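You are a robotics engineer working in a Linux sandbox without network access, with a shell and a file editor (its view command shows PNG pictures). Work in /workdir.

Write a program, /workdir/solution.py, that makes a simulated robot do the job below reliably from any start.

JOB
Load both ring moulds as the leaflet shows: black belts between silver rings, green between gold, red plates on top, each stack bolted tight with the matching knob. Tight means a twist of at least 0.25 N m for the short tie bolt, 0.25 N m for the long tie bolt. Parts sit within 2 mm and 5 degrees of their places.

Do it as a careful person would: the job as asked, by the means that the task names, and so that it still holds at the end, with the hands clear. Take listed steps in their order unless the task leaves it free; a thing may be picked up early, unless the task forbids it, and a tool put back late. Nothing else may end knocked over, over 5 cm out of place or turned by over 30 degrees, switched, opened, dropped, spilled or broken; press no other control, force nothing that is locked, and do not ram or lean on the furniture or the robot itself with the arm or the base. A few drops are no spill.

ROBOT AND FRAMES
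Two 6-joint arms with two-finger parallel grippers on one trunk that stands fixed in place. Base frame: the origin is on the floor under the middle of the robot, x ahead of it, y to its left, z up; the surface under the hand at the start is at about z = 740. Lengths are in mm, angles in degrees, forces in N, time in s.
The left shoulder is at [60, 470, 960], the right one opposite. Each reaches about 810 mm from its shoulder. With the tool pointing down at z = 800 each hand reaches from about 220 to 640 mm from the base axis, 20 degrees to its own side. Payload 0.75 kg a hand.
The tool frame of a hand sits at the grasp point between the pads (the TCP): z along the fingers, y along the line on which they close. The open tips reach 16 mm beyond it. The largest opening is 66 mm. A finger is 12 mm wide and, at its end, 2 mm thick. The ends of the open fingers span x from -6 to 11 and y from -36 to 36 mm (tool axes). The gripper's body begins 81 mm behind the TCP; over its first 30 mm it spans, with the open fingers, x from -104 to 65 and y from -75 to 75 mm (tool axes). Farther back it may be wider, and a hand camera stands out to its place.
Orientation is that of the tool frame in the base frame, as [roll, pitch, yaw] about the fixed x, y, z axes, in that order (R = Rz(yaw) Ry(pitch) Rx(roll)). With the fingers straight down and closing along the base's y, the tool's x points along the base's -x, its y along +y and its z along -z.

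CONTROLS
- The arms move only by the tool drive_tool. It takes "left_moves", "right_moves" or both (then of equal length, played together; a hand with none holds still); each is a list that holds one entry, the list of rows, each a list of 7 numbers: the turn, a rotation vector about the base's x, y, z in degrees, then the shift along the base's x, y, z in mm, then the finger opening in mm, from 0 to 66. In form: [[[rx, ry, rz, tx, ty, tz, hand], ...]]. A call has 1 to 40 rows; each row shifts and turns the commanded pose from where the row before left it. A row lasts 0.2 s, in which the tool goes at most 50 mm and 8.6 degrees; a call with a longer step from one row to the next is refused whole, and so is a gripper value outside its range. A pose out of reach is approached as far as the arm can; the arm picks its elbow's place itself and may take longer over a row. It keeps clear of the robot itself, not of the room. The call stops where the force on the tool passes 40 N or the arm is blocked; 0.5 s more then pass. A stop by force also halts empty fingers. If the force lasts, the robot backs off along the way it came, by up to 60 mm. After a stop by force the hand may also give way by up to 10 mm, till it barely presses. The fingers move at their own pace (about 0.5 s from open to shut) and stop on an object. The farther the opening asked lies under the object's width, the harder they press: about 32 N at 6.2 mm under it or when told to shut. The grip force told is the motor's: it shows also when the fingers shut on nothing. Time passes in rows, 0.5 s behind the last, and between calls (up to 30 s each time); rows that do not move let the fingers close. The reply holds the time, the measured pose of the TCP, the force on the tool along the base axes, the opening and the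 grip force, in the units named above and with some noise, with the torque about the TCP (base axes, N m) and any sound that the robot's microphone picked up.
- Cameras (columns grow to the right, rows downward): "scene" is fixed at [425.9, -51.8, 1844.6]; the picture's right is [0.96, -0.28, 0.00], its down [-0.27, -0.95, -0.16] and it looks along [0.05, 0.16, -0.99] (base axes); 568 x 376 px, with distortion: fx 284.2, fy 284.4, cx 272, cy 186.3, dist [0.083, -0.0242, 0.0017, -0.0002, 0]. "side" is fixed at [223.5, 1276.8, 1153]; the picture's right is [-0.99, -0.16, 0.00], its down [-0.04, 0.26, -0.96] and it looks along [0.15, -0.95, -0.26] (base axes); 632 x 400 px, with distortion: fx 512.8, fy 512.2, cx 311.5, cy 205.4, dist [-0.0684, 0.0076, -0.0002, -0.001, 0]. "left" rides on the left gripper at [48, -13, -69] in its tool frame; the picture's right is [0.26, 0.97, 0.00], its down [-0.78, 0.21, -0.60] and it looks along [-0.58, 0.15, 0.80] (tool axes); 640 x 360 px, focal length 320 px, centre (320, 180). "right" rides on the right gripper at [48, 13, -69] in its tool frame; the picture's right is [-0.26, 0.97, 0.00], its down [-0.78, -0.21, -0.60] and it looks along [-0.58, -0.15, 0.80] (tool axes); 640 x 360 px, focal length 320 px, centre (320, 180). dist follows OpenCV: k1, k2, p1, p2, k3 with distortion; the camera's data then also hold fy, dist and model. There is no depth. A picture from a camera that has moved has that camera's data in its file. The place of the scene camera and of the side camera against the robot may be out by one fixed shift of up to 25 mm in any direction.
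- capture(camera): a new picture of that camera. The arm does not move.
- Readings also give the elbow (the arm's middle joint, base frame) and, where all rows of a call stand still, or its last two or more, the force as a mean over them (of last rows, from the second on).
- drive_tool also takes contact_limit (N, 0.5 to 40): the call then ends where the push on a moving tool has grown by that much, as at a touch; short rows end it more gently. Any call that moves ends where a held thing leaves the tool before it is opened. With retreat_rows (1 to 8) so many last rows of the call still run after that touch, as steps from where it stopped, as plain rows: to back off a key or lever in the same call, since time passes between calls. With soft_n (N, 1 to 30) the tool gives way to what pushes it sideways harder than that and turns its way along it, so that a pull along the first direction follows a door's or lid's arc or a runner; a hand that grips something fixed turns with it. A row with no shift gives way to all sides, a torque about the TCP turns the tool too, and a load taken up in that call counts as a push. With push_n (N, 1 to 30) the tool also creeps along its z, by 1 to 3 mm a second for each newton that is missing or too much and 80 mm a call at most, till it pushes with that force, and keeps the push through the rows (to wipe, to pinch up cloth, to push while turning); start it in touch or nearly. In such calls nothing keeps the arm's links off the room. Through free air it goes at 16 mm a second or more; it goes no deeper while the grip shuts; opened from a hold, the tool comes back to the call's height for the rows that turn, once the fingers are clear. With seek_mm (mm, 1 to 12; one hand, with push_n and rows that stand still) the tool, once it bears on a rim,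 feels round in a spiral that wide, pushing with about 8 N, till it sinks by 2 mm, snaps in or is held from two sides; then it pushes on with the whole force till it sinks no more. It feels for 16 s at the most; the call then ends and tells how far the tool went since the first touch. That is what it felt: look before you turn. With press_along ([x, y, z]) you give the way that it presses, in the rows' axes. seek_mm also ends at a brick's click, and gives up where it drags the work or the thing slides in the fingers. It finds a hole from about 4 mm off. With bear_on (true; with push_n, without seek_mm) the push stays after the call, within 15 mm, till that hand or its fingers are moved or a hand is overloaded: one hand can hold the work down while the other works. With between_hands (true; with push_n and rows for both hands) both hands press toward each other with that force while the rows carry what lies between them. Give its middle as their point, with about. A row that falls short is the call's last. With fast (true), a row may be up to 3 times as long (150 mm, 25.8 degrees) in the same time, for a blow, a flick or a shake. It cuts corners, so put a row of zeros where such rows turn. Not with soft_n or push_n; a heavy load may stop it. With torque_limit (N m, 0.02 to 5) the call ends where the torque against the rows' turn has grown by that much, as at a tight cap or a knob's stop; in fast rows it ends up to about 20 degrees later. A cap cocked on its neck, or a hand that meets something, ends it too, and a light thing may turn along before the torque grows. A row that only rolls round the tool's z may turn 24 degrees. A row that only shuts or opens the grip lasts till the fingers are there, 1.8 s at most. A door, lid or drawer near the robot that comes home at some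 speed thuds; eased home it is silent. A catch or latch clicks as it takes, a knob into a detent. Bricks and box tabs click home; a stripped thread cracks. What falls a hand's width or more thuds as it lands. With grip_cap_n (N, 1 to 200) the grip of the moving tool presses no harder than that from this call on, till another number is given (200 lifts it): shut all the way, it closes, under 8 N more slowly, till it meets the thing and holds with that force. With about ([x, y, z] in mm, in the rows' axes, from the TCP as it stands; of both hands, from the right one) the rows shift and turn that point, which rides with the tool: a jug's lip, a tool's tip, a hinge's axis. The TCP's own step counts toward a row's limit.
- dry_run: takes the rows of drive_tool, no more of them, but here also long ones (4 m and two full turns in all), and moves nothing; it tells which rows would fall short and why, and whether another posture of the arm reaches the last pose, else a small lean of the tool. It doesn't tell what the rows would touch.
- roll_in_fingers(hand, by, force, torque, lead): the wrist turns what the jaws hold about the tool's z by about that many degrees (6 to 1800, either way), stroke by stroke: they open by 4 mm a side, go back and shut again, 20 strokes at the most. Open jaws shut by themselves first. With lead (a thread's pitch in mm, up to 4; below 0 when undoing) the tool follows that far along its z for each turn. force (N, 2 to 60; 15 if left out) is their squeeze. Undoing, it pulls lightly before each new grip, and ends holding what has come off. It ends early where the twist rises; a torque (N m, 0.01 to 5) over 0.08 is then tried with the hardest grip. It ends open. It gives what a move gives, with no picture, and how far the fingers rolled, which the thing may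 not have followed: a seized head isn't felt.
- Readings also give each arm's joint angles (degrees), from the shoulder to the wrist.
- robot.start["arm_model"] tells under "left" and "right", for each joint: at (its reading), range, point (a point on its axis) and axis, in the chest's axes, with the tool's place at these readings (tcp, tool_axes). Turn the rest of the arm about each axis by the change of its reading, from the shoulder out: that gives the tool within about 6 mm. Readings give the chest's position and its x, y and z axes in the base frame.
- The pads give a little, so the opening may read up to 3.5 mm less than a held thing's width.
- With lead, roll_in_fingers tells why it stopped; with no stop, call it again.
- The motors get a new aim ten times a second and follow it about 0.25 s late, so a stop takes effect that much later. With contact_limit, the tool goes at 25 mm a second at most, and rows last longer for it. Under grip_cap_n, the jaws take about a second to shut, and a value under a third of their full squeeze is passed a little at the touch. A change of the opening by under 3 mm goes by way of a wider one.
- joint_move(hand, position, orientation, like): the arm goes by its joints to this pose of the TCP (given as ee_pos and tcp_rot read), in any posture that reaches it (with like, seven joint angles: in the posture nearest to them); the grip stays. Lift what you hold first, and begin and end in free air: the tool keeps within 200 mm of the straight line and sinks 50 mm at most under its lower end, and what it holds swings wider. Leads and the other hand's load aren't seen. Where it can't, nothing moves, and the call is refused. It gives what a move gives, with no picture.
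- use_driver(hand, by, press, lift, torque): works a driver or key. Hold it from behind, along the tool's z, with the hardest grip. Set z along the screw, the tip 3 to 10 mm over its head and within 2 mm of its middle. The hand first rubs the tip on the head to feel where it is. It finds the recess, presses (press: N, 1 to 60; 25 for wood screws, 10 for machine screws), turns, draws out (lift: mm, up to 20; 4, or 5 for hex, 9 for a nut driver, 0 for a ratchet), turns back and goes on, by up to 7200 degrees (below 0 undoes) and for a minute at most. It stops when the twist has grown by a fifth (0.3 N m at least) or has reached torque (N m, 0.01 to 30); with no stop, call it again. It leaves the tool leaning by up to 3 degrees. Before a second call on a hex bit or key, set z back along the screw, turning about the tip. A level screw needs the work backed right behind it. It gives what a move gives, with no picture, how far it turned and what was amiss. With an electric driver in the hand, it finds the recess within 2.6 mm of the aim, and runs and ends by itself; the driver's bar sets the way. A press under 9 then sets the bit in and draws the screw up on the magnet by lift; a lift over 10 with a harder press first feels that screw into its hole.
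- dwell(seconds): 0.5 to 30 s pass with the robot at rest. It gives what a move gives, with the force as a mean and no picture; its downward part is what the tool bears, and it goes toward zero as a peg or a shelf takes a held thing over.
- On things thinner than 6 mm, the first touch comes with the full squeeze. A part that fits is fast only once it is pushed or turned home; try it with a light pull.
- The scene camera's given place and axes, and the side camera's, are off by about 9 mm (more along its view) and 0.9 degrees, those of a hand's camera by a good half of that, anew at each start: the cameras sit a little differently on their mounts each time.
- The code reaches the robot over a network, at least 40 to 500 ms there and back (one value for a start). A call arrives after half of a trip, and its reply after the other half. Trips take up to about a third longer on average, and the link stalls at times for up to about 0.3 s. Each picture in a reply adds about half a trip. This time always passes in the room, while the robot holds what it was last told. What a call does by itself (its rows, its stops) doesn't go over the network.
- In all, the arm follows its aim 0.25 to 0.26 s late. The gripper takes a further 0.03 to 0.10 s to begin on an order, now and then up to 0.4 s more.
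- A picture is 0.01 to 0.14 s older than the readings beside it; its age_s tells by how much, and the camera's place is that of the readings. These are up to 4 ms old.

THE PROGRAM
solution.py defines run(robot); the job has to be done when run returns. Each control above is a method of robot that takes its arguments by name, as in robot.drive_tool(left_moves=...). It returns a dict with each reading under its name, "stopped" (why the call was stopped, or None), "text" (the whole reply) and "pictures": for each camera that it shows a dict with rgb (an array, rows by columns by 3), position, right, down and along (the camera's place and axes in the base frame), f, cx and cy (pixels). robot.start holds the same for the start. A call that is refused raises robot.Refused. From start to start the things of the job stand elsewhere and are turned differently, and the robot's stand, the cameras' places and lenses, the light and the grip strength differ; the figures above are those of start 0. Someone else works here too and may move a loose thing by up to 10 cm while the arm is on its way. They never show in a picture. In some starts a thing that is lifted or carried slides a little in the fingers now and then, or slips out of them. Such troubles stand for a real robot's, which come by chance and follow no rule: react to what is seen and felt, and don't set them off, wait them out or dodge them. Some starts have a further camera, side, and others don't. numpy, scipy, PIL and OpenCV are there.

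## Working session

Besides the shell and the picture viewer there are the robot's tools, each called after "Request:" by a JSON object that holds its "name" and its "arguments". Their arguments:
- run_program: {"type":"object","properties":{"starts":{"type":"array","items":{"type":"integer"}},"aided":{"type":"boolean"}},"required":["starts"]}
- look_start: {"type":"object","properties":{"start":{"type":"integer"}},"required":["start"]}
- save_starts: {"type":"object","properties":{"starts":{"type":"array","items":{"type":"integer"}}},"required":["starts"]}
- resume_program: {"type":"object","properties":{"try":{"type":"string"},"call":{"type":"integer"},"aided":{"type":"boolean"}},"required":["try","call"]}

Start 0 reads:
clock: 0.0
left_ee_pos: [414.8, 363.9, 1006.1]
left_tcp_rot: [179.8, -0.9, 179.9]
left_wrist_force: [-0.1, -0.7, 0.3]
left_moment: [0.0, 0.0, -0.02]
left_opening: 66.0
left_grip_force: 0.1
left_joint angles: [16.6, 3.6, 0.0, 96.0, 0.1, 81.4, 16.5]
left_elbow: [135.0, 448.1, 1256.1]
right_ee_pos: [352.0, -6.4, 989.6]
right_tcp_rot: [-179.1, -0.6, -179.7]
right_wrist_force: [1.9, 0.5, 0.7]
right_moment: [-0.06, 0.03, -0.02]
right_opening: 66.0
right_grip_force: 0.0
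right_joint angles: [57.8, 46.8, 0.0, 30.2, 0.1, 104.1, 57.5]
right_elbow: [197.9, -250.0, 1122.1]
chest position: [0.2, 0.0, 960.0]
chest axes: [[1.0, 0.0, 0.0], [0.0, 1.0, 0.0], [0.0, 0.0, 1.0]]
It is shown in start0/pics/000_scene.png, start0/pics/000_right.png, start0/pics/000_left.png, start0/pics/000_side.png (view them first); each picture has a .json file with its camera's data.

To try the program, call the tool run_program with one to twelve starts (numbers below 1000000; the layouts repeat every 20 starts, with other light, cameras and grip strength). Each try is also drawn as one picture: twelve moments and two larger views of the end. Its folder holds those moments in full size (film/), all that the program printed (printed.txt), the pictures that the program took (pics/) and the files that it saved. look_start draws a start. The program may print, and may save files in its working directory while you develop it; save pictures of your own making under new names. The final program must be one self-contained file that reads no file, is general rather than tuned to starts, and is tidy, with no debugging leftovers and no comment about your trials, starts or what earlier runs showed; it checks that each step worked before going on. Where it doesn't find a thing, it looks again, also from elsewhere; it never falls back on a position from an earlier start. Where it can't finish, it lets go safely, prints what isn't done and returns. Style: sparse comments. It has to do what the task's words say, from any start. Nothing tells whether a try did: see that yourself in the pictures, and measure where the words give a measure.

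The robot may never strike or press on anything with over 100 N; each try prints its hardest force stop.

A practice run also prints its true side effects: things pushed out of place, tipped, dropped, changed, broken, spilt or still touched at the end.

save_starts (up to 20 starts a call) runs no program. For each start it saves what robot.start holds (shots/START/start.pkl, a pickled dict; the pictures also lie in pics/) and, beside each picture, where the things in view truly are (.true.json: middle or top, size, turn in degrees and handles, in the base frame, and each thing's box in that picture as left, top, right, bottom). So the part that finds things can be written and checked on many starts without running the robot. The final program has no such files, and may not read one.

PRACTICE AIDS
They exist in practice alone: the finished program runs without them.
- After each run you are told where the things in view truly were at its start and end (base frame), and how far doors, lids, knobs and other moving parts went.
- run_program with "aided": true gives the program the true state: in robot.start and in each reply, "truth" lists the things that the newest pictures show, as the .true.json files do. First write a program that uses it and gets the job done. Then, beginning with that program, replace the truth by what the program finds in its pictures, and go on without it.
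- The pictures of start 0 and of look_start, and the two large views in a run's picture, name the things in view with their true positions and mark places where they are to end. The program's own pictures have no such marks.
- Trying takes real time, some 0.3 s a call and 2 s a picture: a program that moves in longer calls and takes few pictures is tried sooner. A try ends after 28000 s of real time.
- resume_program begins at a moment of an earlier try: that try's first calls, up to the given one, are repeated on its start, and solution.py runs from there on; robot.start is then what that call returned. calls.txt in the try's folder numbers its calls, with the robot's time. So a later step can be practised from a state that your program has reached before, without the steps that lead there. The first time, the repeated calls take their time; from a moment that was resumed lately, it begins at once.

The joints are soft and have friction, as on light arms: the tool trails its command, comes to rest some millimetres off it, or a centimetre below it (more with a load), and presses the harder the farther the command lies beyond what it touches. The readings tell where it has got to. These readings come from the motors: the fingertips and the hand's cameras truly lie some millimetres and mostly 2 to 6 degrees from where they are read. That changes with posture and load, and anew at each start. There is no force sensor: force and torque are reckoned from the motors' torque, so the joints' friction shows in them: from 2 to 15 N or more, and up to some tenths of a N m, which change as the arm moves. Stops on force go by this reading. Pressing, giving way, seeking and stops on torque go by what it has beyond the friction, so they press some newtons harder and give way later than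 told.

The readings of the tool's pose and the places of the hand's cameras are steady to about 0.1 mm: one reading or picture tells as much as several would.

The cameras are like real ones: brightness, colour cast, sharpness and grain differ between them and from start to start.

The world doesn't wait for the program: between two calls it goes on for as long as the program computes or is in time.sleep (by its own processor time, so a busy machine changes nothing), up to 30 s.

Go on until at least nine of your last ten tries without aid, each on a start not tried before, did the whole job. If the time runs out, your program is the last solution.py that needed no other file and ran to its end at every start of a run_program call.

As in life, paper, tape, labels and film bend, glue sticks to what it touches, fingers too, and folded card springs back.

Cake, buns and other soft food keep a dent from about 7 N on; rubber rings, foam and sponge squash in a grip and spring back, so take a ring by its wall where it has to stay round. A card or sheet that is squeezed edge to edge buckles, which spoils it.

```bash
cd /workdir; ls -laR . | head -60; for f in start0/pics/*.json; do echo $f; cat $f; echo; done; nproc; free -g; python3 -V; pip list 2>/dev/null
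```

```text
.:
total 16
drwxr-xr-x  4 agent agent 4096 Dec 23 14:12 .
drwxr-xr-x 22 root  root  4096 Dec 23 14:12 ..
drwxr-xr-x  2 agent agent 4096 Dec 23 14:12 pics
drwxr-xr-x  3 agent agent 4096 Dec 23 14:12 start0

./pics:
total 8
drwxr-xr-x 2 agent agent 4096 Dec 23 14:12 .
drwxr-xr-x 4 agent agent 4096 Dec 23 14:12 ..

./start0:
total 12
drwxr-xr-x 3 agent agent 4096 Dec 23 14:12 .
drwxr-xr-x 4 agent agent 4096 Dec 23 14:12 ..
drwxr-xr-x 2 agent agent 4096 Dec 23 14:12 pics

./start0/pics:
total 1396
drwxr-xr-x 2 agent agent   4096 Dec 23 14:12 .
drwxr-xr-x 3 agent agent   4096 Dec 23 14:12 ..
-rw-r--r-- 1 agent agent    195 Jan  1  1970 000_left.json
-rw-r--r-- 1 agent agent 299229 Jan  1  1970 000_left.png
-rw-r--r-- 1 agent agent    196 Jan  1  1970 000_right.json
-rw-r--r-- 1 agent agent 344001 Jan  1  1970 000_right.png
-rw-r--r-- 1 agent agent    274 Jan  1  1970 000_scene.json
-rw-r--r-- 1 agent agent 330402 Jan  1  1970 000_scene.png
-rw-r--r-- 1 agent agent    275 Jan  1  1970 000_side.json
-rw-r--r-- 1 agent agent 423430 Jan  1  1970 000_side.png
start0/pics/000_left.json
{"position": [368.6, 350.4, 1075.8], "right": [-0.2542, 0.9672, 0.0072], "down": [0.7855, 0.2021, 0.5849], "along": [0.5642, 0.1543, -0.811], "f": 320.0, "cx": 320.0, "cy": 180.0, "age_s": 0.039}
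start0/pics/000_right.json
{"position": [305.0, 7.9, 1059.4], "right": [0.2512, 0.9678, -0.0178], "down": [0.7825, -0.1923, 0.5922], "along": [0.5697, -0.1627, -0.8056], "f": 320.0, "cx": 320.0, "cy": 180.0, "age_s": 0.038}
start0/pics/000_scene.json
{"position": [425.9, -51.8, 1844.6], "right": [0.9606, -0.2781, 0.0], "down": [-0.2743, -0.9474, -0.1649], "along": [0.0459, 0.1584, -0.9863], "f": 284.2, "cx": 272.0, "cy": 186.3, "fy": 284.4, "dist": [0.083, -0.0242, 0.0017, -0.0002, 0], "model": "radial", "age_s": 0.068}
start0/pics/000_side.json
{"position": [223.5, 1276.8, 1153.0], "right": [-0.9873, -0.1589, 0.0], "down": [-0.042, 0.261, -0.9644], "along": [0.1532, -0.9522, -0.2644], "f": 512.8, "cx": 311.5, "cy": 205.4, "fy": 512.2, "dist": [-0.0684, 0.0076, -0.0002, -0.001, 0], "model": "radial", "age_s": 0.094}
2
               total        used        free      shared  buff/cache   available
Mem:               3           0           3           0           0           3
Swap:              0           0           0
Python 3.13.15
```

View /workdir/start0/pics/000_scene.png

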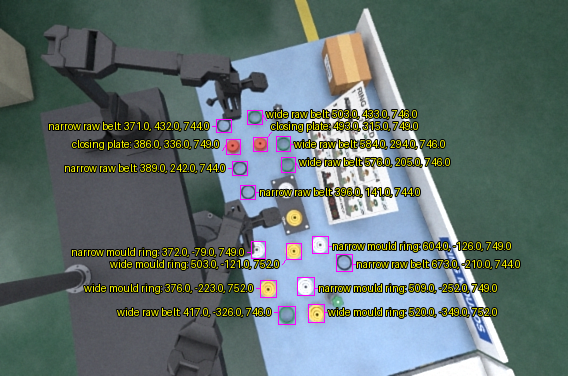

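View /workdir/start0/pics/000_right.png

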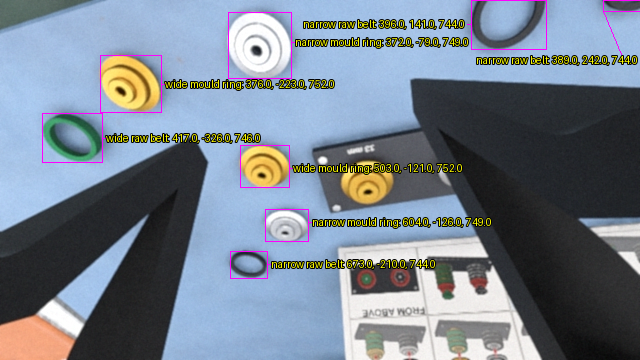

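View /workdir/start0/pics/000_left.png

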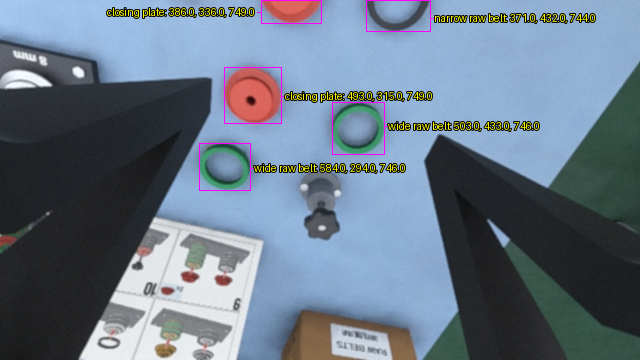

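View /workdir/start0/pics/000_side.png

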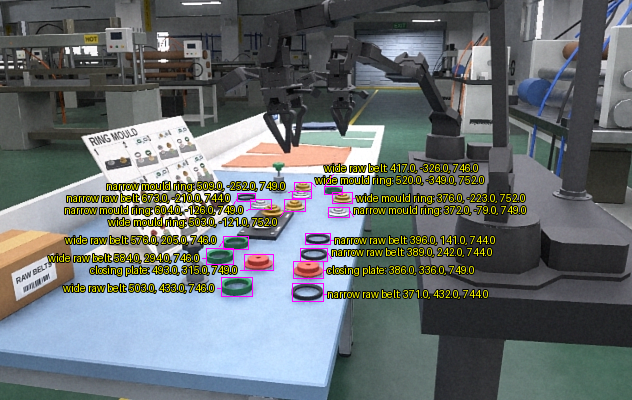

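Request:
{"name": "save_starts", "arguments": {"starts": [0,1,2,3,4,5,6,7,8,9,10,11,12,13,14,15,16,17,18,19]}}

```text
shots/0: start.pkl, pics/000_scene.true.json, pics/000_right.true.json, pics/000_left.true.json, pics/000_side.true.json
shots/1: start.pkl, pics/000_scene.true.json, pics/000_right.true.json, pics/000_left.true.json, pics/000_side.true.json
shots/2: start.pkl, pics/000_scene.true.json, pics/000_right.true.json, pics/000_left.true.json, pics/000_side.true.json
shots/3: start.pkl, pics/000_scene.true.json, pics/000_right.true.json, pics/000_left.true.json, pics/000_side.true.json
shots/4: start.pkl, pics/000_scene.true.json, pics/000_right.true.json, pics/000_left.true.json, pics/000_side.true.json
shots/5: start.pkl, pics/000_scene.true.json, pics/000_right.true.json, pics/000_left.true.json, pics/000_side.true.json
shots/6: start.pkl, pics/000_scene.true.json, pics/000_right.true.json, pics/000_left.true.json, pics/000_side.true.json
shots/7: start.pkl, pics/000_scene.true.json, pics/000_right.true.json, pics/000_left.true.json, pics/000_side.true.json
shots/8: start.pkl, pics/000_scene.true.json, pics/000_right.true.json, pics/000_left.true.json, pics/000_side.true.json
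shots/9: start.pkl, pics/000_scene.true.json, pics/000_right.true.json, pics/000_left.true.json, pics/000_side.true.json
shots/10: start.pkl, pics/000_scene.true.json, pics/000_right.true.json, pics/000_left.true.json, pics/000_side.true.json
shots/11: start.pkl, pics/000_scene.true.json, pics/000_right.true.json, pics/000_left.true.json, pics/000_side.true.json
shots/12: start.pkl, pics/000_scene.true.json, pics/000_right.true.json, pics/000_left.true.json, pics/000_side.true.json
shots/13: start.pkl, pics/000_scene.true.json, pics/000_right.true.json, pics/000_left.true.json, pics/000_side.true.json
shots/14: start.pkl, pics/000_scene.true.json, pics/000_right.true.json, pics/000_left.true.json, pics/000_side.true.json
shots/15: start.pkl, pics/000_scene.true.json, pics/000_right.true.json, pics/000_left.true.json, pics/000_side.true.json
shots/16: start.pkl, pics/000_scene.true.json, pics/000_right.true.json, pics/000_left.true.json, pics/000_side.true.json
shots/17: start.pkl, pics/000_scene.true.json, pics/000_right.true.json, pics/000_left.true.json, pics/000_side.true.json
shots/18: start.pkl, pics/000_scene.true.json, pics/000_right.true.json, pics/000_left.true.json, pics/000_side.true.json
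shots/19: start.pkl, pics/000_scene.true.json, pics/000_right.true.json, pics/000_left.true.json, pics/000_side.true.json
```

```bash
cd /workdir; ls shots/0 shots/0/pics; cat shots/0/pics/000_scene.true.json; echo; python3 -c "
import pickle
s=pickle.load(open('shots/0/start.pkl','rb'))
for k,v in s.items():
    if k=='pictures':
        for c,p in v.items(): print(c,{a:(b if a!='rgb' else b.shape) for a,b in p.items()})
    else: print(repr(k),':',v)
import cv2,scipy,numpy;print(cv2.__version__,scipy.__version__,numpy.__version__)
"
```

```text
shots/0:
pics
start.pkl

shots/0/pics:
000_left.json
000_left.png
000_left.true.json
000_right.json
000_right.png
000_right.true.json
000_scene.json
000_scene.png
000_scene.true.json
000_side.json
000_side.png
000_side.true.json
{"time_s": 0.0, "things": [{"name": "narrow raw belt", "centre": [371.0, 432.0, 744.0], "size": [57.0, 57.0, 8.0], "yaw": -168.0, "tilt": 0, "foot_top_z": [740.0, 748.0], "box": [216, 119, 231, 132]}, {"name": "narrow mould ring", "centre": [372.0, -79.0, 749.0], "size": [59.0, 59.0, 19.0], "yaw": -73.0, "tilt": 0, "foot_top_z": [740.0, 759.0], "box": [251, 241, 265, 258]}, {"name": "narrow raw belt", "centre": [673.0, -210.0, 744.0], "size": [57.0, 57.0, 8.0], "yaw": -69.0, "tilt": 0, "foot_top_z": [740.0, 748.0], "box": [336, 254, 352, 271]}, {"name": "narrow mould ring", "centre": [509.0, -252.0, 749.0], "size": [59.0, 59.0, 19.0], "yaw": -96.0, "tilt": 0, "foot_top_z": [740.0, 759.0], "box": [297, 277, 314, 295]}, {"name": "narrow raw belt", "centre": [389.0, 242.0, 744.0], "size": [57.0, 57.0, 8.0], "yaw": -64.0, "tilt": 0, "foot_top_z": [740.0, 748.0], "box": [232, 161, 247, 175]}, {"name": "narrow mould ring", "centre": [604.0, -126.0, 749.0], "size": [59.0, 59.0, 19.0], "yaw": -89.0, "tilt": 0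, "foot_top_z": [740.0, 759.0], "box": [312, 236, 328, 253]}, {"name": "narrow raw belt", "centre": [396.0, 141.0, 744.0], "size": [57.0, 57.0, 8.0], "yaw": -94.0, "tilt": 0, "foot_top_z": [740.0, 748.0], "box": [240, 185, 255, 199]}, {"name": "closing plate", "centre": [493.0, 315.0, 749.0], "size": [59.0, 59.0, 18.0], "yaw": -106.0, "tilt": 0, "foot_top_z": [740.0, 758.0], "box": [253, 137, 267, 151]}, {"name": "wide raw belt", "centre": [576.0, 205.0, 746.0], "size": [57.0, 57.0, 13.0], "yaw": -96.0, "tilt": 0, "foot_top_z": [740.0, 753.0], "box": [281, 157, 295, 172]}, {"name": "wide mould ring", "centre": [520.0, -349.0, 752.0], "size": [59.0, 59.0, 24.0], "yaw": -69.0, "tilt": 0, "foot_top_z": [740.0, 764.0], "box": [308, 304, 324, 322]}, {"name": "wide raw belt", "centre": [503.0, 433.0, 746.0], "size": [57.0, 57.0, 13.0], "yaw": -84.0, "tilt": 0, "foot_top_z": [740.0, 753.0], "box": [247, 110, 262, 124]}, {"name": "wide mould ring", "centre": [376.0, -223.0, 752.0], "size": [59.0, 59.0, 24.0], "yaw": -91.0, "tilt": 0, "foot_top_z": [740.0, 764.0], "box": [260, 280, 276, 297]}, {"name": "wide raw belt", "centre": [417.0, -326.0, 746.0], "size": [57.0, 57.0, 13.0], "yaw": -72.0, "tilt": 0, "foot_top_z": [740.0, 753.0], "box": [278, 306, 295, 324]}, {"name": "wide mould ring", "centre": [503.0, -121.0, 752.0], "size": [59.0, 59.0, 24.0], "yaw": -118.0, "tilt": 0, "foot_top_z": [740.0, 764.0], "box": [286, 243, 301, 259]}, {"name": "wide raw belt", "centre": [584.0, 294.0, 746.0], "size": [57.0, 57.0, 13.0], "yaw": -92.0, "tilt": 0, "foot_top_z": [740.0, 753.0], "box": [276, 136, 290, 151]}, {"name": "closing plate", "centre": [386.0, 336.0, 749.0], "size": [59.0, 59.0, 18.0], "yaw": -64.0, "tilt": 0, "foot_top_z": [740.0, 758.0], "box": [226, 139, 240, 154]}]}
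'stopped' : None
'text' : clock: 0.0
left_ee_pos: [414.8, 363.9, 1006.1]
left_tcp_rot: [179.8, -0.9, 179.9]
left_wrist_force: [-0.1, -0.7, 0.3]
left_moment: [0.0, 0.0, -0.02]
left_opening: 66.0
left_grip_force: 0.1
left_joint angles: [16.6, 3.6, 0.0, 96.0, 0.1, 81.4, 16.5]
left_elbow: [135.0, 448.1, 1256.1]
right_ee_pos: [352.0, -6.4, 989.6]
right_tcp_rot: [-179.1, -0.6, -179.7]
right_wrist_force: [1.9, 0.5, 0.7]
right_moment: [-0.06, 0.03, -0.02]
right_opening: 66.0
right_grip_force: 0.0
right_joint angles: [57.8, 46.8, 0.0, 30.2, 0.1, 104.1, 57.5]
right_elbow: [197.9, -250.0, 1122.1]
chest position: [0.2, 0.0, 960.0]
chest axes: [[1.0, 0.0, 0.0], [0.0, 1.0, 0.0], [0.0, 0.0, 1.0]]
'clock' : 0.0
'left_ee_pos' : [414.8, 363.9, 1006.1]
'left_tcp_rot' : [179.8, -0.9, 179.9]
'left_wrist_force' : [-0.1, -0.7, 0.3]
'left_moment' : [0.0, 0.0, -0.02]
'left_opening' : 66.0
'left_grip_force' : 0.1
'left_joint angles' : [16.6, 3.6, 0.0, 96.0, 0.1, 81.4, 16.5]
'left_elbow' : [135.0, 448.1, 1256.1]
'right_ee_pos' : [352.0, -6.4, 989.6]
'right_tcp_rot' : [-179.1, -0.6, -179.7]
'right_wrist_force' : [1.9, 0.5, 0.7]
'right_moment' : [-0.06, 0.03, -0.02]
'right_opening' : 66.0
'right_grip_force' : 0.0
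'right_joint angles' : [57.8, 46.8, 0.0, 30.2, 0.1, 104.1, 57.5]
'right_elbow' : [197.9, -250.0, 1122.1]
'chest position' : [0.2, 0.0, 960.0]
'chest axes' : [[1.0, 0.0, 0.0], [0.0, 1.0, 0.0], [0.0, 0.0, 1.0]]
scene {'position': array([ 425.9,  -51.8, 1844.6]), 'right': array([ 0.9606, -0.2781,  0.    ]), 'down': array([-0.2743, -0.9474, -0.1649]), 'along': array([ 0.0459,  0.1584, -0.9863]), 'f': 284.2, 'cx': 272.0, 'cy': 186.3, 'fy': 284.4, 'dist': array([ 0.083 , -0.0242,  0.0017, -0.0002,  0.    ]), 'model': 'radial', 'age_s': 0.068, 'rgb': (376, 568, 3)}
right {'position': array([ 305. ,    7.9, 1059.4]), 'right': array([ 0.2512,  0.9678, -0.0178]), 'down': array([ 0.7825, -0.1923,  0.5922]), 'along': array([ 0.5697, -0.1627, -0.8056]), 'f': 320.0, 'cx': 320.0, 'cy': 180.0, 'age_s': 0.038, 'rgb': (360, 640, 3)}
left {'position': array([ 368.6,  350.4, 1075.8]), 'right': array([-0.2542,  0.9672,  0.0072]), 'down': array([0.7855, 0.2021, 0.5849]), 'along': array([ 0.5642,  0.1543, -0.811 ]), 'f': 320.0, 'cx': 320.0, 'cy': 180.0, 'age_s': 0.039, 'rgb': (360, 640, 3)}
side {'position': array([ 223.5, 1276.8, 1153. ]), 'right': array([-0.9873, -0.1589,  0.    ]), 'down': array([-0.042 ,  0.261 , -0.9644]), 'along': array([ 0.1532, -0.9522, -0.2644]), 'f': 512.8, 'cx': 311.5, 'cy': 205.4, 'fy': 512.2, 'dist': array([-0.0684,  0.0076, -0.0002, -0.001 ,  0.    ]), 'model': 'radial', 'age_s': 0.094, 'rgb': (400, 632, 3)}
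'arm_model' : {'left': {'at': [16.62, 3.57, 0.0, 96.03, 0.1, 81.41, 16.47], 'range': [[-175.0, 175.0], [-104.0, 70.0], [0.0, 0.0], [2.0, 178.0], [-175.0, 175.0], [-105.0, 126.0], [-175.0, 175.0]], 'point': [[60.0, 470.0, -48.0], [60.0, 470.0, 0.0], [60.0, 470.0, 0.0], [134.9, 447.7, 295.7], [323.8, 391.3, 262.4], [418.3, 363.1, 245.7], [416.5, 363.4, 141.0]], 'axis': [[0.0, 0.0, -1.0], [0.286, 0.9582, 0.0], [0.0, 0.0, 0.0], [0.286, 0.9582, 0.0], [-0.9448, 0.282, 0.1667], [0.2857, 0.9583, -0.0017], [0.0173, -0.0034, 0.9998]], 'slides': [False, False, False, False, False, False, False], 'tcp': [414.9, 363.7, 46.0], 'tool_axes': [[-0.9999, 0.0015, 0.0165], [0.0015, 1.0, 0.0034], [-0.0165, 0.0034, -0.9999]]}, 'right': {'at': [57.79, 46.81, 0.0, 30.22, 0.06, 104.07, 57.47], 'range': [[-175.0, 175.0], [-104.0, 70.0], [0.0, 0.0], [2.0, 178.0], [-175.0, 175.0], [-105.0, 126.0], [-175.0, 175.0]], 'point': [[60.0, -470.0, -48.1], [60.0, -470.0, 0.0], [60.0, -470.0, 0.0], [198.3, -250.4, 161.9], [302.2, -85.5, 206.8], [354.2, -3.1, 229.2], [353.0, -4.8, 124.5]], 'axis': [[0.0, 0.0, 1.0], [-0.8461, 0.5331, 0.0], [0.0, 0.0, 0.0], [-0.8461, 0.5331, 0.0], [0.5195, 0.8245, 0.2244], [-0.8462, 0.5329, 0.001], [-0.0111, -0.0158, -0.9998]], 'slides': [False, False, False, False, False, False, False], 'tcp': [352.0, -6.3, 29.5], 'tool_axes': [[-0.9999, -0.0048, 0.0104], [-0.005, 0.9999, -0.0157], [-0.0103, -0.0158, -0.9998]]}}
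4.12.0 1.16.1 2.3.5
```

```bash
cd /workdir; mkdir -p dev; cat > dev/mont.py <<'E'
import pickle,numpy as np,cv2,sys
def load(i): return pickle.load(open(f'/workdir/shots/{i}/start.pkl','rb'))
def mont(ims,cols,w,h):
    rows=[]
    ims=[cv2.resize(i,(w,h),interpolation=cv2.INTER_CUBIC) for i in ims]
    while len(ims)%cols: ims.append(np.zeros((h,w,3),np.uint8))
    return np.vstack([np.hstack(ims[i:i+cols]) for i in range(0,len(ims),cols)])
def save(n,im): cv2.imwrite(n,im[...,::-1])
if __name__=='__main__':
    S=[load(i) for i in range(20)]
    for i,s in enumerate(S):
        p=s['pictures']['scene']
        print(i,list(s['pictures']),p['rgb'].shape,p['f'],p['position'],p['along'],s['left_ee_pos'],s['right_ee_pos'],s['chest position'],s['pictures']['left']['f'])
    for k in range(0,20,10):
        save(f'/tmp/sc{k}.png',mont([s['pictures']['scene']['rgb'] for s in S[k:k+10]],3,600,400))
E
python3 dev/mont.py
```

```text
0 ['scene', 'right', 'left', 'side'] (376, 568, 3) 284.2 [ 425.9  -51.8 1844.6] [ 0.0459  0.1584 -0.9863] [414.8, 363.9, 1006.1] [352.0, -6.4, 989.6] [0.2, 0.0, 960.0] 320.0
1 ['scene', 'right', 'left', 'side'] (376, 568, 3) 441.1 [ 271.8    2.  1848.6] [ 0.175   0.0288 -0.9841] [458.2, 299.8, 994.7] [349.7, -48.6, 1022.7] [-0.0, -0.1, 960.1] 320.0
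2 ['scene', 'right', 'left', 'side'] (376, 568, 3) 472.2 [ 593.3   26.5 1782.8] [-0.2013 -0.0192 -0.9793] [356.7, 217.4, 1037.0] [347.8, -51.7, 961.8] [-0.1, -0.0, 960.1] 320.0
3 ['scene', 'right', 'left', 'side'] (376, 568, 3) 465.7 [ 201.3 -175.8 1830.3] [ 0.1796  0.1492 -0.9724] [361.6, 209.3, 1050.5] [378.5, -174.8, 997.0] [0.1, -0.1, 959.8] 320.0
4 ['scene', 'right', 'left', 'side'] (376, 568, 3) 328.1 [ 306.5 -416.4 1788.6] [ 0.0801  0.216  -0.9731] [330.9, 121.8, 1026.8] [324.6, -138.0, 1014.5] [-0.1, 0.0, 959.9] 320.0
5 ['scene', 'right', 'left', 'side'] (376, 568, 3) 448.8 [  96.2 -158.  1764.7] [ 0.3504  0.1034 -0.9309] [316.8, 156.9, 1056.0] [276.0, -83.8, 1086.3] [0.1, 0.1, 960.0] 320.0
6 ['scene', 'right', 'left', 'side'] (376, 568, 3) 445.7 [ 158.7   50.2 1815.4] [ 2.217e-01  5.000e-04 -9.751e-01] [341.7, 322.0, 1025.7] [288.5, -6.8, 1033.5] [-0.1, -0.1, 960.0] 320.0
7 ['scene', 'right', 'left', 'side'] (376, 568, 3) 383.4 [ 236.3  -97.4 1813.9] [ 0.0885  0.1674 -0.9819] [323.1, 307.2, 1006.5] [285.9, -31.7, 1040.5] [-0.0, 0.0, 959.9] 320.0
8 ['scene', 'right', 'left', 'side'] (376, 568, 3) 333.7 [ 245.8  -75.2 1799.7] [ 0.0724  0.0193 -0.9972] [392.8, 239.1, 996.1] [343.5, -78.7, 997.6] [0.1, 0.1, 959.9] 320.0
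9 ['scene', 'right', 'left', 'side'] (376, 568, 3) 508.2 [  63.9 -266.6 2067.8] [ 0.3106  0.2409 -0.9195] [350.7, 226.9, 993.4] [345.6, -66.1, 1026.8] [0.1, 0.0, 959.9] 320.0
10 ['scene', 'right', 'left', 'side'] (376, 568, 3) 400.8 [ 243.9 -209.3 1782.1] [ 0.1253  0.2335 -0.9642] [358.3, 214.1, 984.8] [345.4, -70.1, 962.6] [0.0, 0.1, 960.1] 320.0
11 ['scene', 'right', 'left', 'side'] (376, 568, 3) 321.8 [ 148.6 -266.2 1743.7] [ 0.159   0.2319 -0.9596] [339.6, 243.6, 1026.6] [351.3, -27.7, 995.3] [-0.1, -0.1, 960.0] 320.0
12 ['scene', 'right', 'left', 'side'] (376, 568, 3) 420.3 [ 205.6 -237.3 1792.8] [ 0.1511  0.2338 -0.9605] [341.7, 241.1, 1085.9] [287.0, -32.1, 1058.3] [0.1, 0.0, 959.8] 320.0
13 ['scene', 'right', 'left', 'side'] (376, 568, 3) 508.2 [ 131.6 -382.2 2123.8] [ 0.1812  0.2797 -0.9428] [370.3, 249.2, 998.7] [347.8, -52.8, 999.6] [0.1, -0.1, 960.0] 320.0
14 ['scene', 'right', 'left', 'side'] (376, 568, 3) 461.6 [  69.8   26.  1802.1] [ 0.2969  0.0164 -0.9548] [443.4, 346.4, 1028.3] [346.3, -66.0, 993.5] [0.2, 0.1, 960.1] 320.0
15 ['scene', 'right', 'left', 'side'] (376, 568, 3) 420.7 [ 188.2 -257.4 1784.2] [ 0.1471  0.2394 -0.9597] [351.8, 225.1, 1027.9] [385.7, -157.5, 963.4] [-0.1, -0.1, 959.9] 320.0
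16 ['scene', 'right', 'left', 'side'] (376, 568, 3) 263.5 [ 256.2 -101.6 1846.9] [ 0.117   0.1308 -0.9845] [403.8, 413.8, 1075.6] [351.0, -21.0, 962.1] [0.1, 0.0, 960.0] 320.0
17 ['scene', 'right', 'left', 'side'] (376, 568, 3) 284.9 [ 211.1 -321.6 1784.7] [ 0.1743  0.2392 -0.9552] [317.6, 154.4, 1044.2] [333.9, -111.4, 988.1] [-0.1, 0.0, 960.0] 320.0
18 ['scene', 'right', 'left', 'side'] (376, 568, 3) 443.9 [ 275.   -69.1 1805.9] [ 0.1594  0.1648 -0.9734] [335.3, 302.9, 1030.5] [351.4, -27.8, 994.9] [-0.1, -0.1, 959.9] 320.0
19 ['scene', 'right', 'left', 'side'] (376, 568, 3) 275.8 [ 324.7 -147.1 1799.5] [ 0.0639  0.1044 -0.9925] [310.3, 168.9, 1086.2] [280.4, -67.5, 1079.5] [-0.2, 0.2, 959.7] 320.0
```

View /tmp/sc0.png

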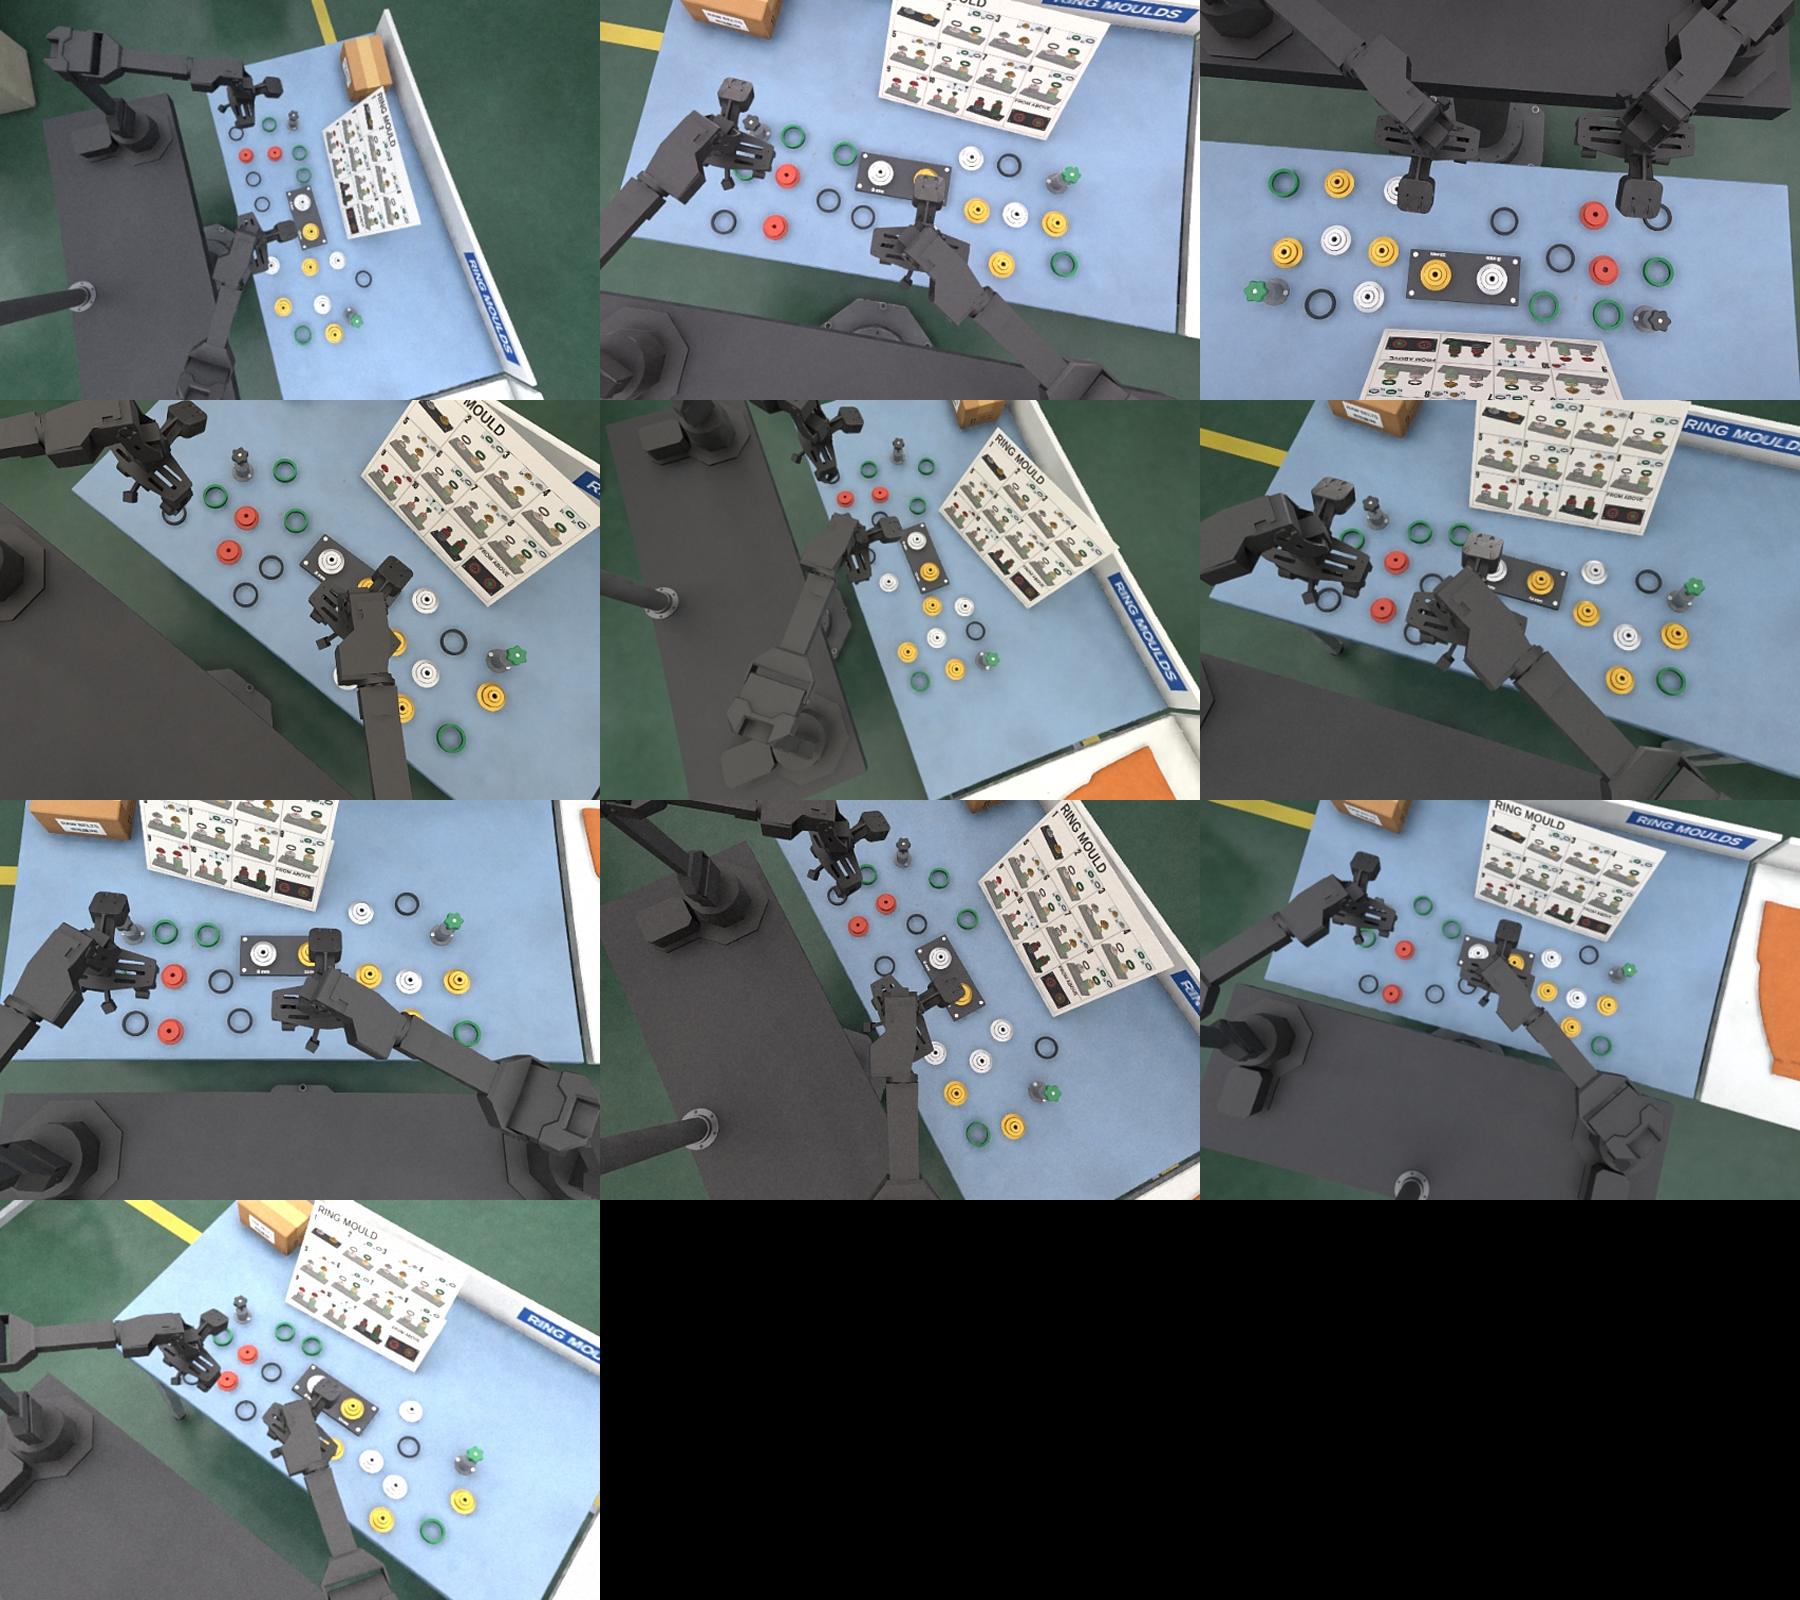

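View /tmp/sc10.png

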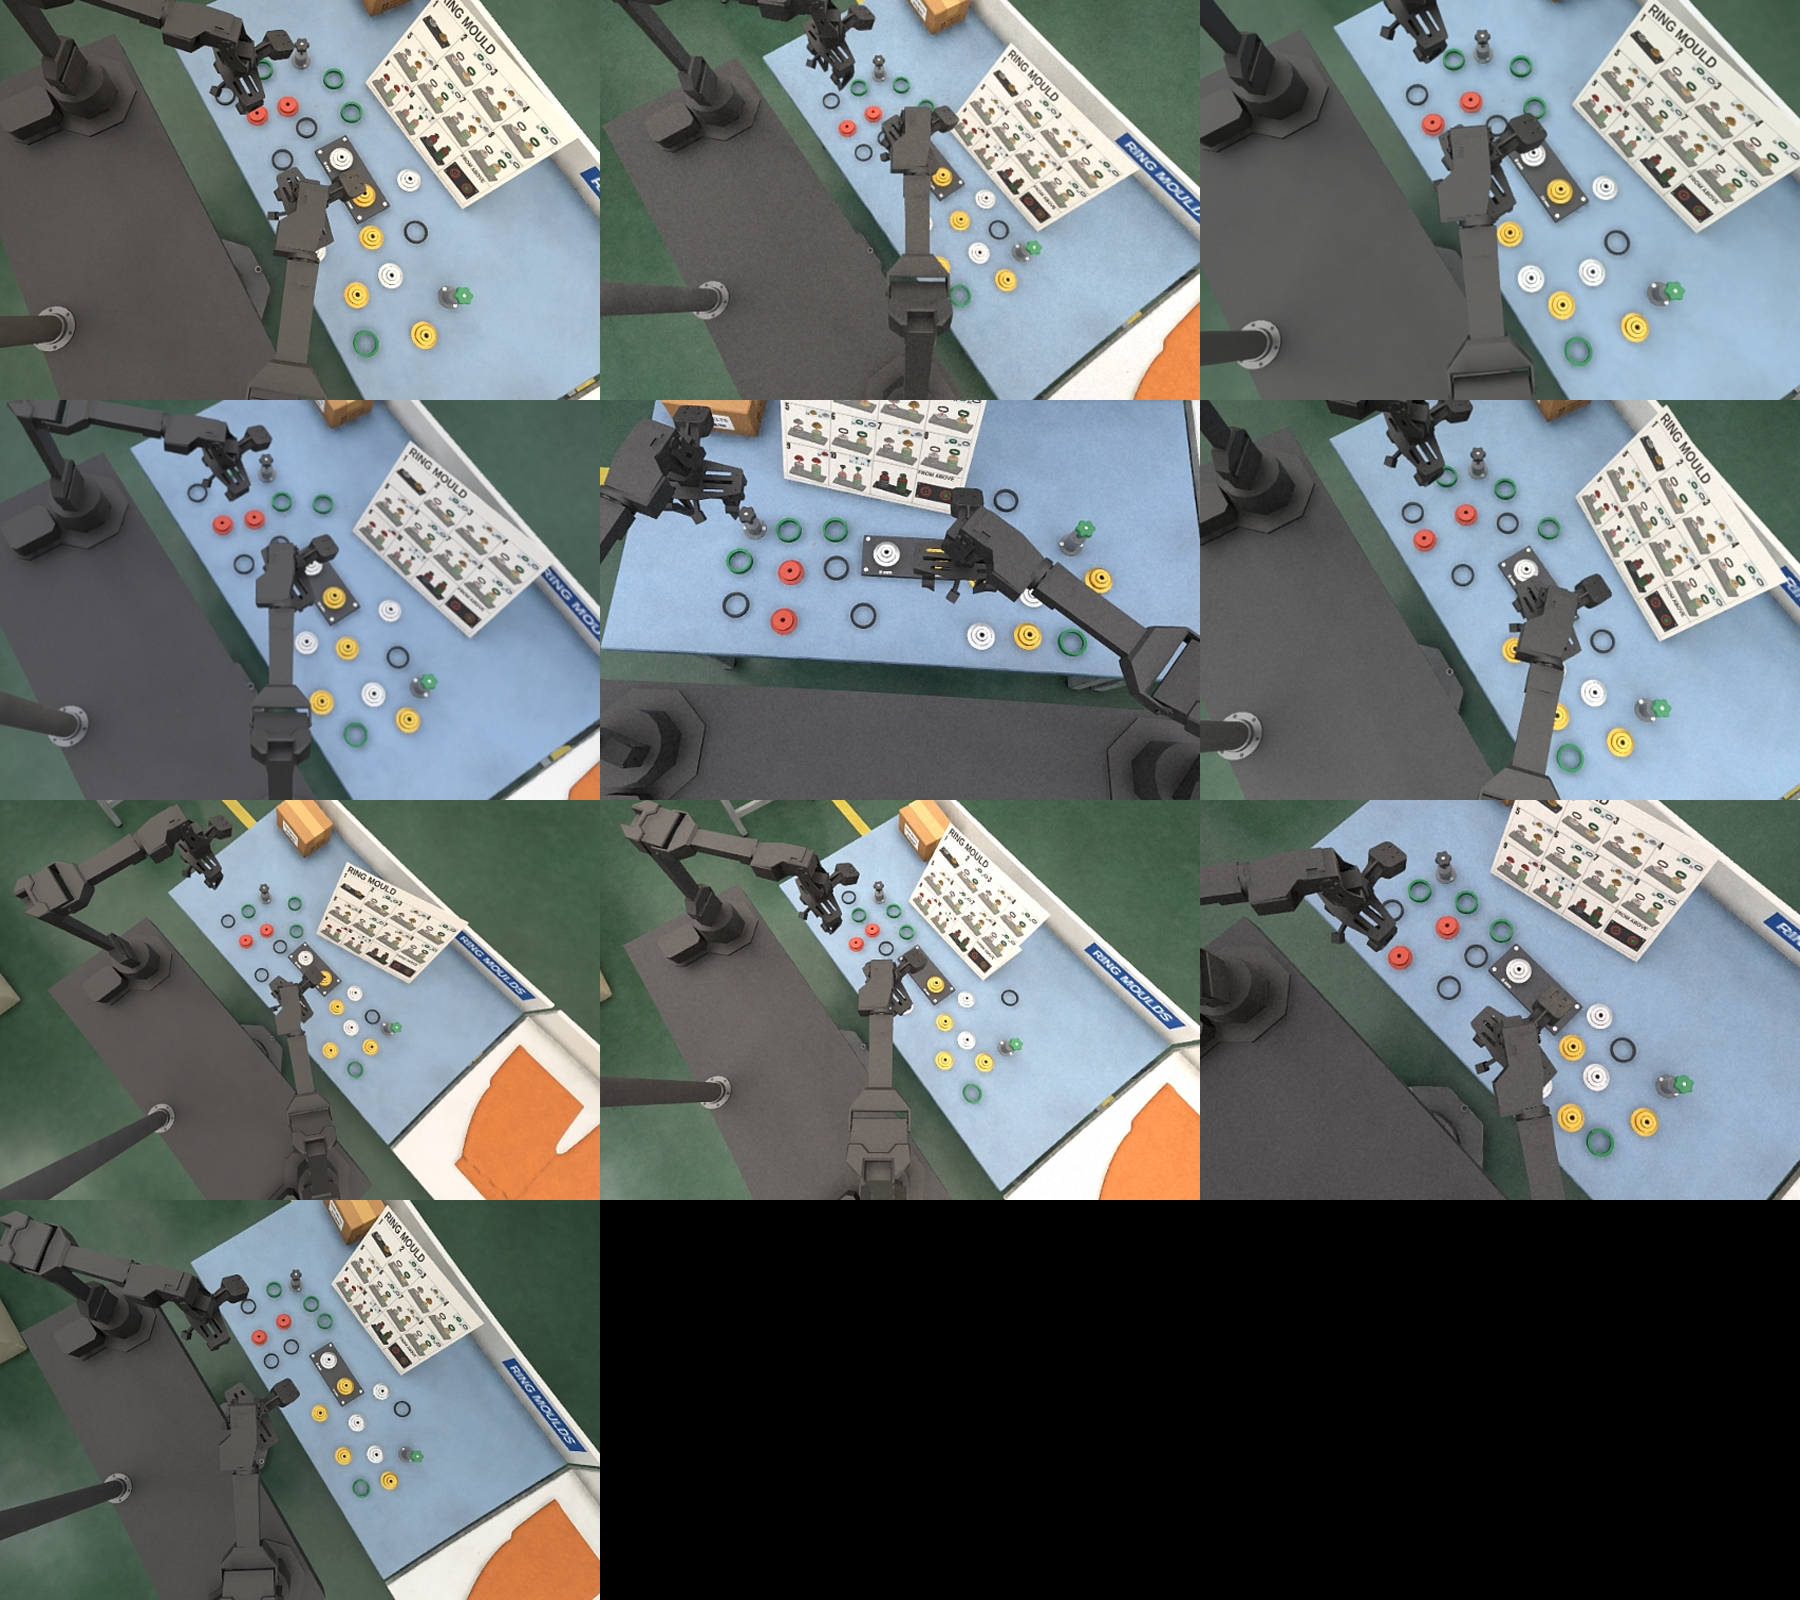

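```bash
cd /workdir; python3 -c "
import json,glob,numpy as np,collections
A=collections.defaultdict(list)
for i in range(20):
    T={}
    for f in glob.glob(f'shots/{i}/pics/*.true.json'):
        for t in json.load(open(f))['things']:
            T[(t['name'],tuple(t.get('centre',t.get('top'))))]=t
    P=np.array([k[1] for k in T])
    D=np.linalg.norm(P[:,None,:2]-P[None,:,:2],axis=2)+np.eye(len(P))*1e3
    sh=np.array([[60,470],[60,-470]])
    r=np.linalg.norm(P[:,None,:2]-sh[None],axis=2).min(1)
    print(i,len(T),D.min().round(),r.min().round(),r.max().round(),set(tuple(t['foot_top_z']) for t in T.values()), P.min(0),P.max(0))
    for k,t in T.items(): A[k[0]].append(t['size'])
for k in A: print(k,set(map(tuple,A[k])))
"
cat > solution.py <<'E'
import numpy as np, pickle
from scipy.spatial.transform import Rotation as Rot
def run(robot):
    st={'r':robot.start}
    cmd={h:(np.array(robot.start[h+'_ee_pos']),Rot.from_euler('xyz',robot.start[h+'_tcp_rot'],degrees=True)) for h in('left','right')}
    log=[]
    def go(h,p,R,op=66,**kw):
        p0,R0=cmd[h]; p=np.array(p,float)
        rv=(R*R0.inv()).as_rotvec(degrees=True); d=p-p0
        n=int(max(np.linalg.norm(d)/35,np.linalg.norm(rv)/7))+1
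        rows=[[*(rv/n),*(d/n),op]]*n+[[0]*6+[op]]*2
        r=robot.drive_tool(**{h+'_moves':[[[float(x) for x in q] for q in rows]]},**kw)
        cmd[h]=(p,R); st['r']=r
        print(h,p,R.as_euler('xyz',degrees=True).round(1),'->',r[h+'_ee_pos'],r[h+'_tcp_rot'],r[h+'_wrist_force'],r[h+'_joint angles'],r['stopped'],list(r['pictures']))
        return r
    def cap(h):
        r=robot.capture(camera=h); log.append(r); return r
    def ori(yaw=0,pitch=0): return Rot.from_euler('z',yaw,degrees=True)*Rot.from_euler('y',pitch,degrees=True)*Rot.from_euler('xyz',[180,0,180],degrees=True)
    print(robot.start.get('truth'))
    r=go('right',[400,-250,950],ori(0)); print(r['text'])
    r=cap('right'); print(r['text'],list(r))
    go('left',[560,150,980],ori(0,-15)); cap('left')
    go('left',[650,200,960],ori(0,-15)); cap('left')
    go('left',[650,60,960],ori(0,-15)); cap('left')
    go('left',[620,60,860],ori(0,-15)); cap('left')
    go('left',[620,190,860],ori(0,-15)); cap('left')
    go('left',[500,90,860],ori(0,0)); cap('left')
    go('left',[530,90,800],ori(0,0)); cap('left')
    go('left',[493,315,820],ori(0,0)); cap('left')
    go('left',[493,315,790],ori(0,0)); cap('left')
    go('left',[493,315,920],ori(0,0))
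    go('left',[560,410,900],ori(0,0)); cap('left')
    go('left',[500,410,830],ori(0,-30)); cap('left')
    go('left',[400,410,950],ori(0,0));
    go('right',[376,-223,830],ori(0)); cap('right')
    go('right',[376,-223,795],ori(0)); cap('right')
    go('right',[509,-252,800],ori(0)); cap('right')
    go('right',[450,-252,810],ori(0,-35)); cap('right')
    go('right',[530,-320,830],ori(0,-35)); cap('right')
    go('right',[500,-320,930],ori(0,0)); cap('right')
    go('right',[500,-320,930],ori(0,0),op=30); cap('right')
    go('right',[500,-320,930],ori(0,0),op=0); cap('right')
    cap('scene');cap('side')
    pickle.dump(log,open('log.pkl','wb'))
E
```

```text
0 16 89.0 313.0 666.0 {(740.0, 764.0), (740.0, 753.0), (740.0, 759.0), (740.0, 758.0), (740.0, 748.0)} [ 371. -349.  744.] [673. 433. 752.]
1 16 90.0 316.0 641.0 {(740.0, 764.0), (740.0, 753.0), (740.0, 759.0), (740.0, 758.0), (740.0, 748.0)} [ 367. -395.  744.] [617. 396. 752.]
2 16 85.0 331.0 607.0 {(740.0, 764.0), (740.0, 753.0), (740.0, 759.0), (740.0, 758.0), (740.0, 748.0)} [ 371. -378.  744.] [609. 384. 752.]
3 16 87.0 334.0 662.0 {(740.0, 764.0), (740.0, 753.0), (740.0, 759.0), (740.0, 758.0), (740.0, 748.0)} [ 360. -490.  744.] [656. 318. 752.]
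4 16 79.0 332.0 670.0 {(740.0, 764.0), (740.0, 753.0), (740.0, 759.0), (740.0, 758.0), (740.0, 748.0)} [ 357. -456.  744.] [670. 275. 752.]
5 16 93.0 334.0 687.0 {(740.0, 764.0), (740.0, 753.0), (740.0, 759.0), (740.0, 758.0), (740.0, 748.0)} [ 354. -471.  744.] [619. 299. 752.]
6 16 82.0 276.0 639.0 {(740.0, 764.0), (740.0, 753.0), (740.0, 759.0), (740.0, 758.0), (740.0, 748.0)} [ 310. -352.  744.] [620. 448. 752.]
7 16 90.0 278.0 630.0 {(740.0, 764.0), (740.0, 753.0), (740.0, 759.0), (740.0, 758.0), (740.0, 748.0)} [ 329. -352.  744.] [617. 416. 752.]
8 16 77.0 223.0 567.0 {(740.0, 764.0), (740.0, 753.0), (740.0, 759.0), (740.0, 758.0), (740.0, 748.0)} [ 258. -415.  744.] [541. 346. 752.]
9 16 84.0 373.0 702.0 {(740.0, 764.0), (740.0, 753.0), (740.0, 759.0), (740.0, 758.0), (740.0, 748.0)} [ 401. -404.  744.] [684. 363. 752.]
10 16 79.0 316.0 725.0 {(740.0, 764.0), (740.0, 753.0), (740.0, 759.0), (740.0, 758.0), (740.0, 748.0)} [ 359. -404.  744.] [667. 387. 752.]
11 16 88.0 288.0 616.0 {(740.0, 764.0), (740.0, 753.0), (740.0, 759.0), (740.0, 758.0), (740.0, 748.0)} [ 323. -395.  744.] [597. 370. 752.]
12 16 88.0 283.0 644.0 {(740.0, 764.0), (740.0, 753.0), (740.0, 759.0), (740.0, 758.0), (740.0, 748.0)} [ 322. -388.  744.] [603. 388. 752.]
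13 16 89.0 288.0 627.0 {(740.0, 764.0), (740.0, 753.0), (740.0, 759.0), (740.0, 758.0), (740.0, 748.0)} [ 314. -408.  744.] [623. 416. 752.]
14 16 85.0 281.0 638.0 {(740.0, 764.0), (740.0, 753.0), (740.0, 759.0), (740.0, 758.0), (740.0, 748.0)} [ 316. -418.  744.] [646. 385. 752.]
15 16 84.0 284.0 677.0 {(740.0, 764.0), (740.0, 753.0), (740.0, 759.0), (740.0, 758.0), (740.0, 748.0)} [ 321. -435.  744.] [608. 338. 752.]
16 16 88.0 350.0 634.0 {(740.0, 764.0), (740.0, 753.0), (740.0, 759.0), (740.0, 758.0), (740.0, 748.0)} [ 365. -339.  744.] [666. 437. 752.]
17 16 83.0 349.0 685.0 {(740.0, 764.0), (740.0, 753.0), (740.0, 759.0), (740.0, 758.0), (740.0, 748.0)} [ 395. -454.  744.] [721. 385. 752.]
18 16 79.0 335.0 654.0 {(740.0, 764.0), (740.0, 753.0), (740.0, 759.0), (740.0, 758.0), (740.0, 748.0)} [ 364. -325.  744.] [600. 432. 752.]
19 16 82.0 389.0 692.0 {(740.0, 764.0), (740.0, 753.0), (740.0, 759.0), (740.0, 758.0), (740.0, 748.0)} [ 415. -453.  744.] [718. 340. 752.]
narrow raw belt {(57.0, 57.0, 8.0)}
narrow mould ring {(59.0, 59.0, 19.0)}
closing plate {(59.0, 59.0, 18.0)}
wide raw belt {(57.0, 57.0, 13.0)}
wide mould ring {(59.0, 59.0, 24.0)}
```

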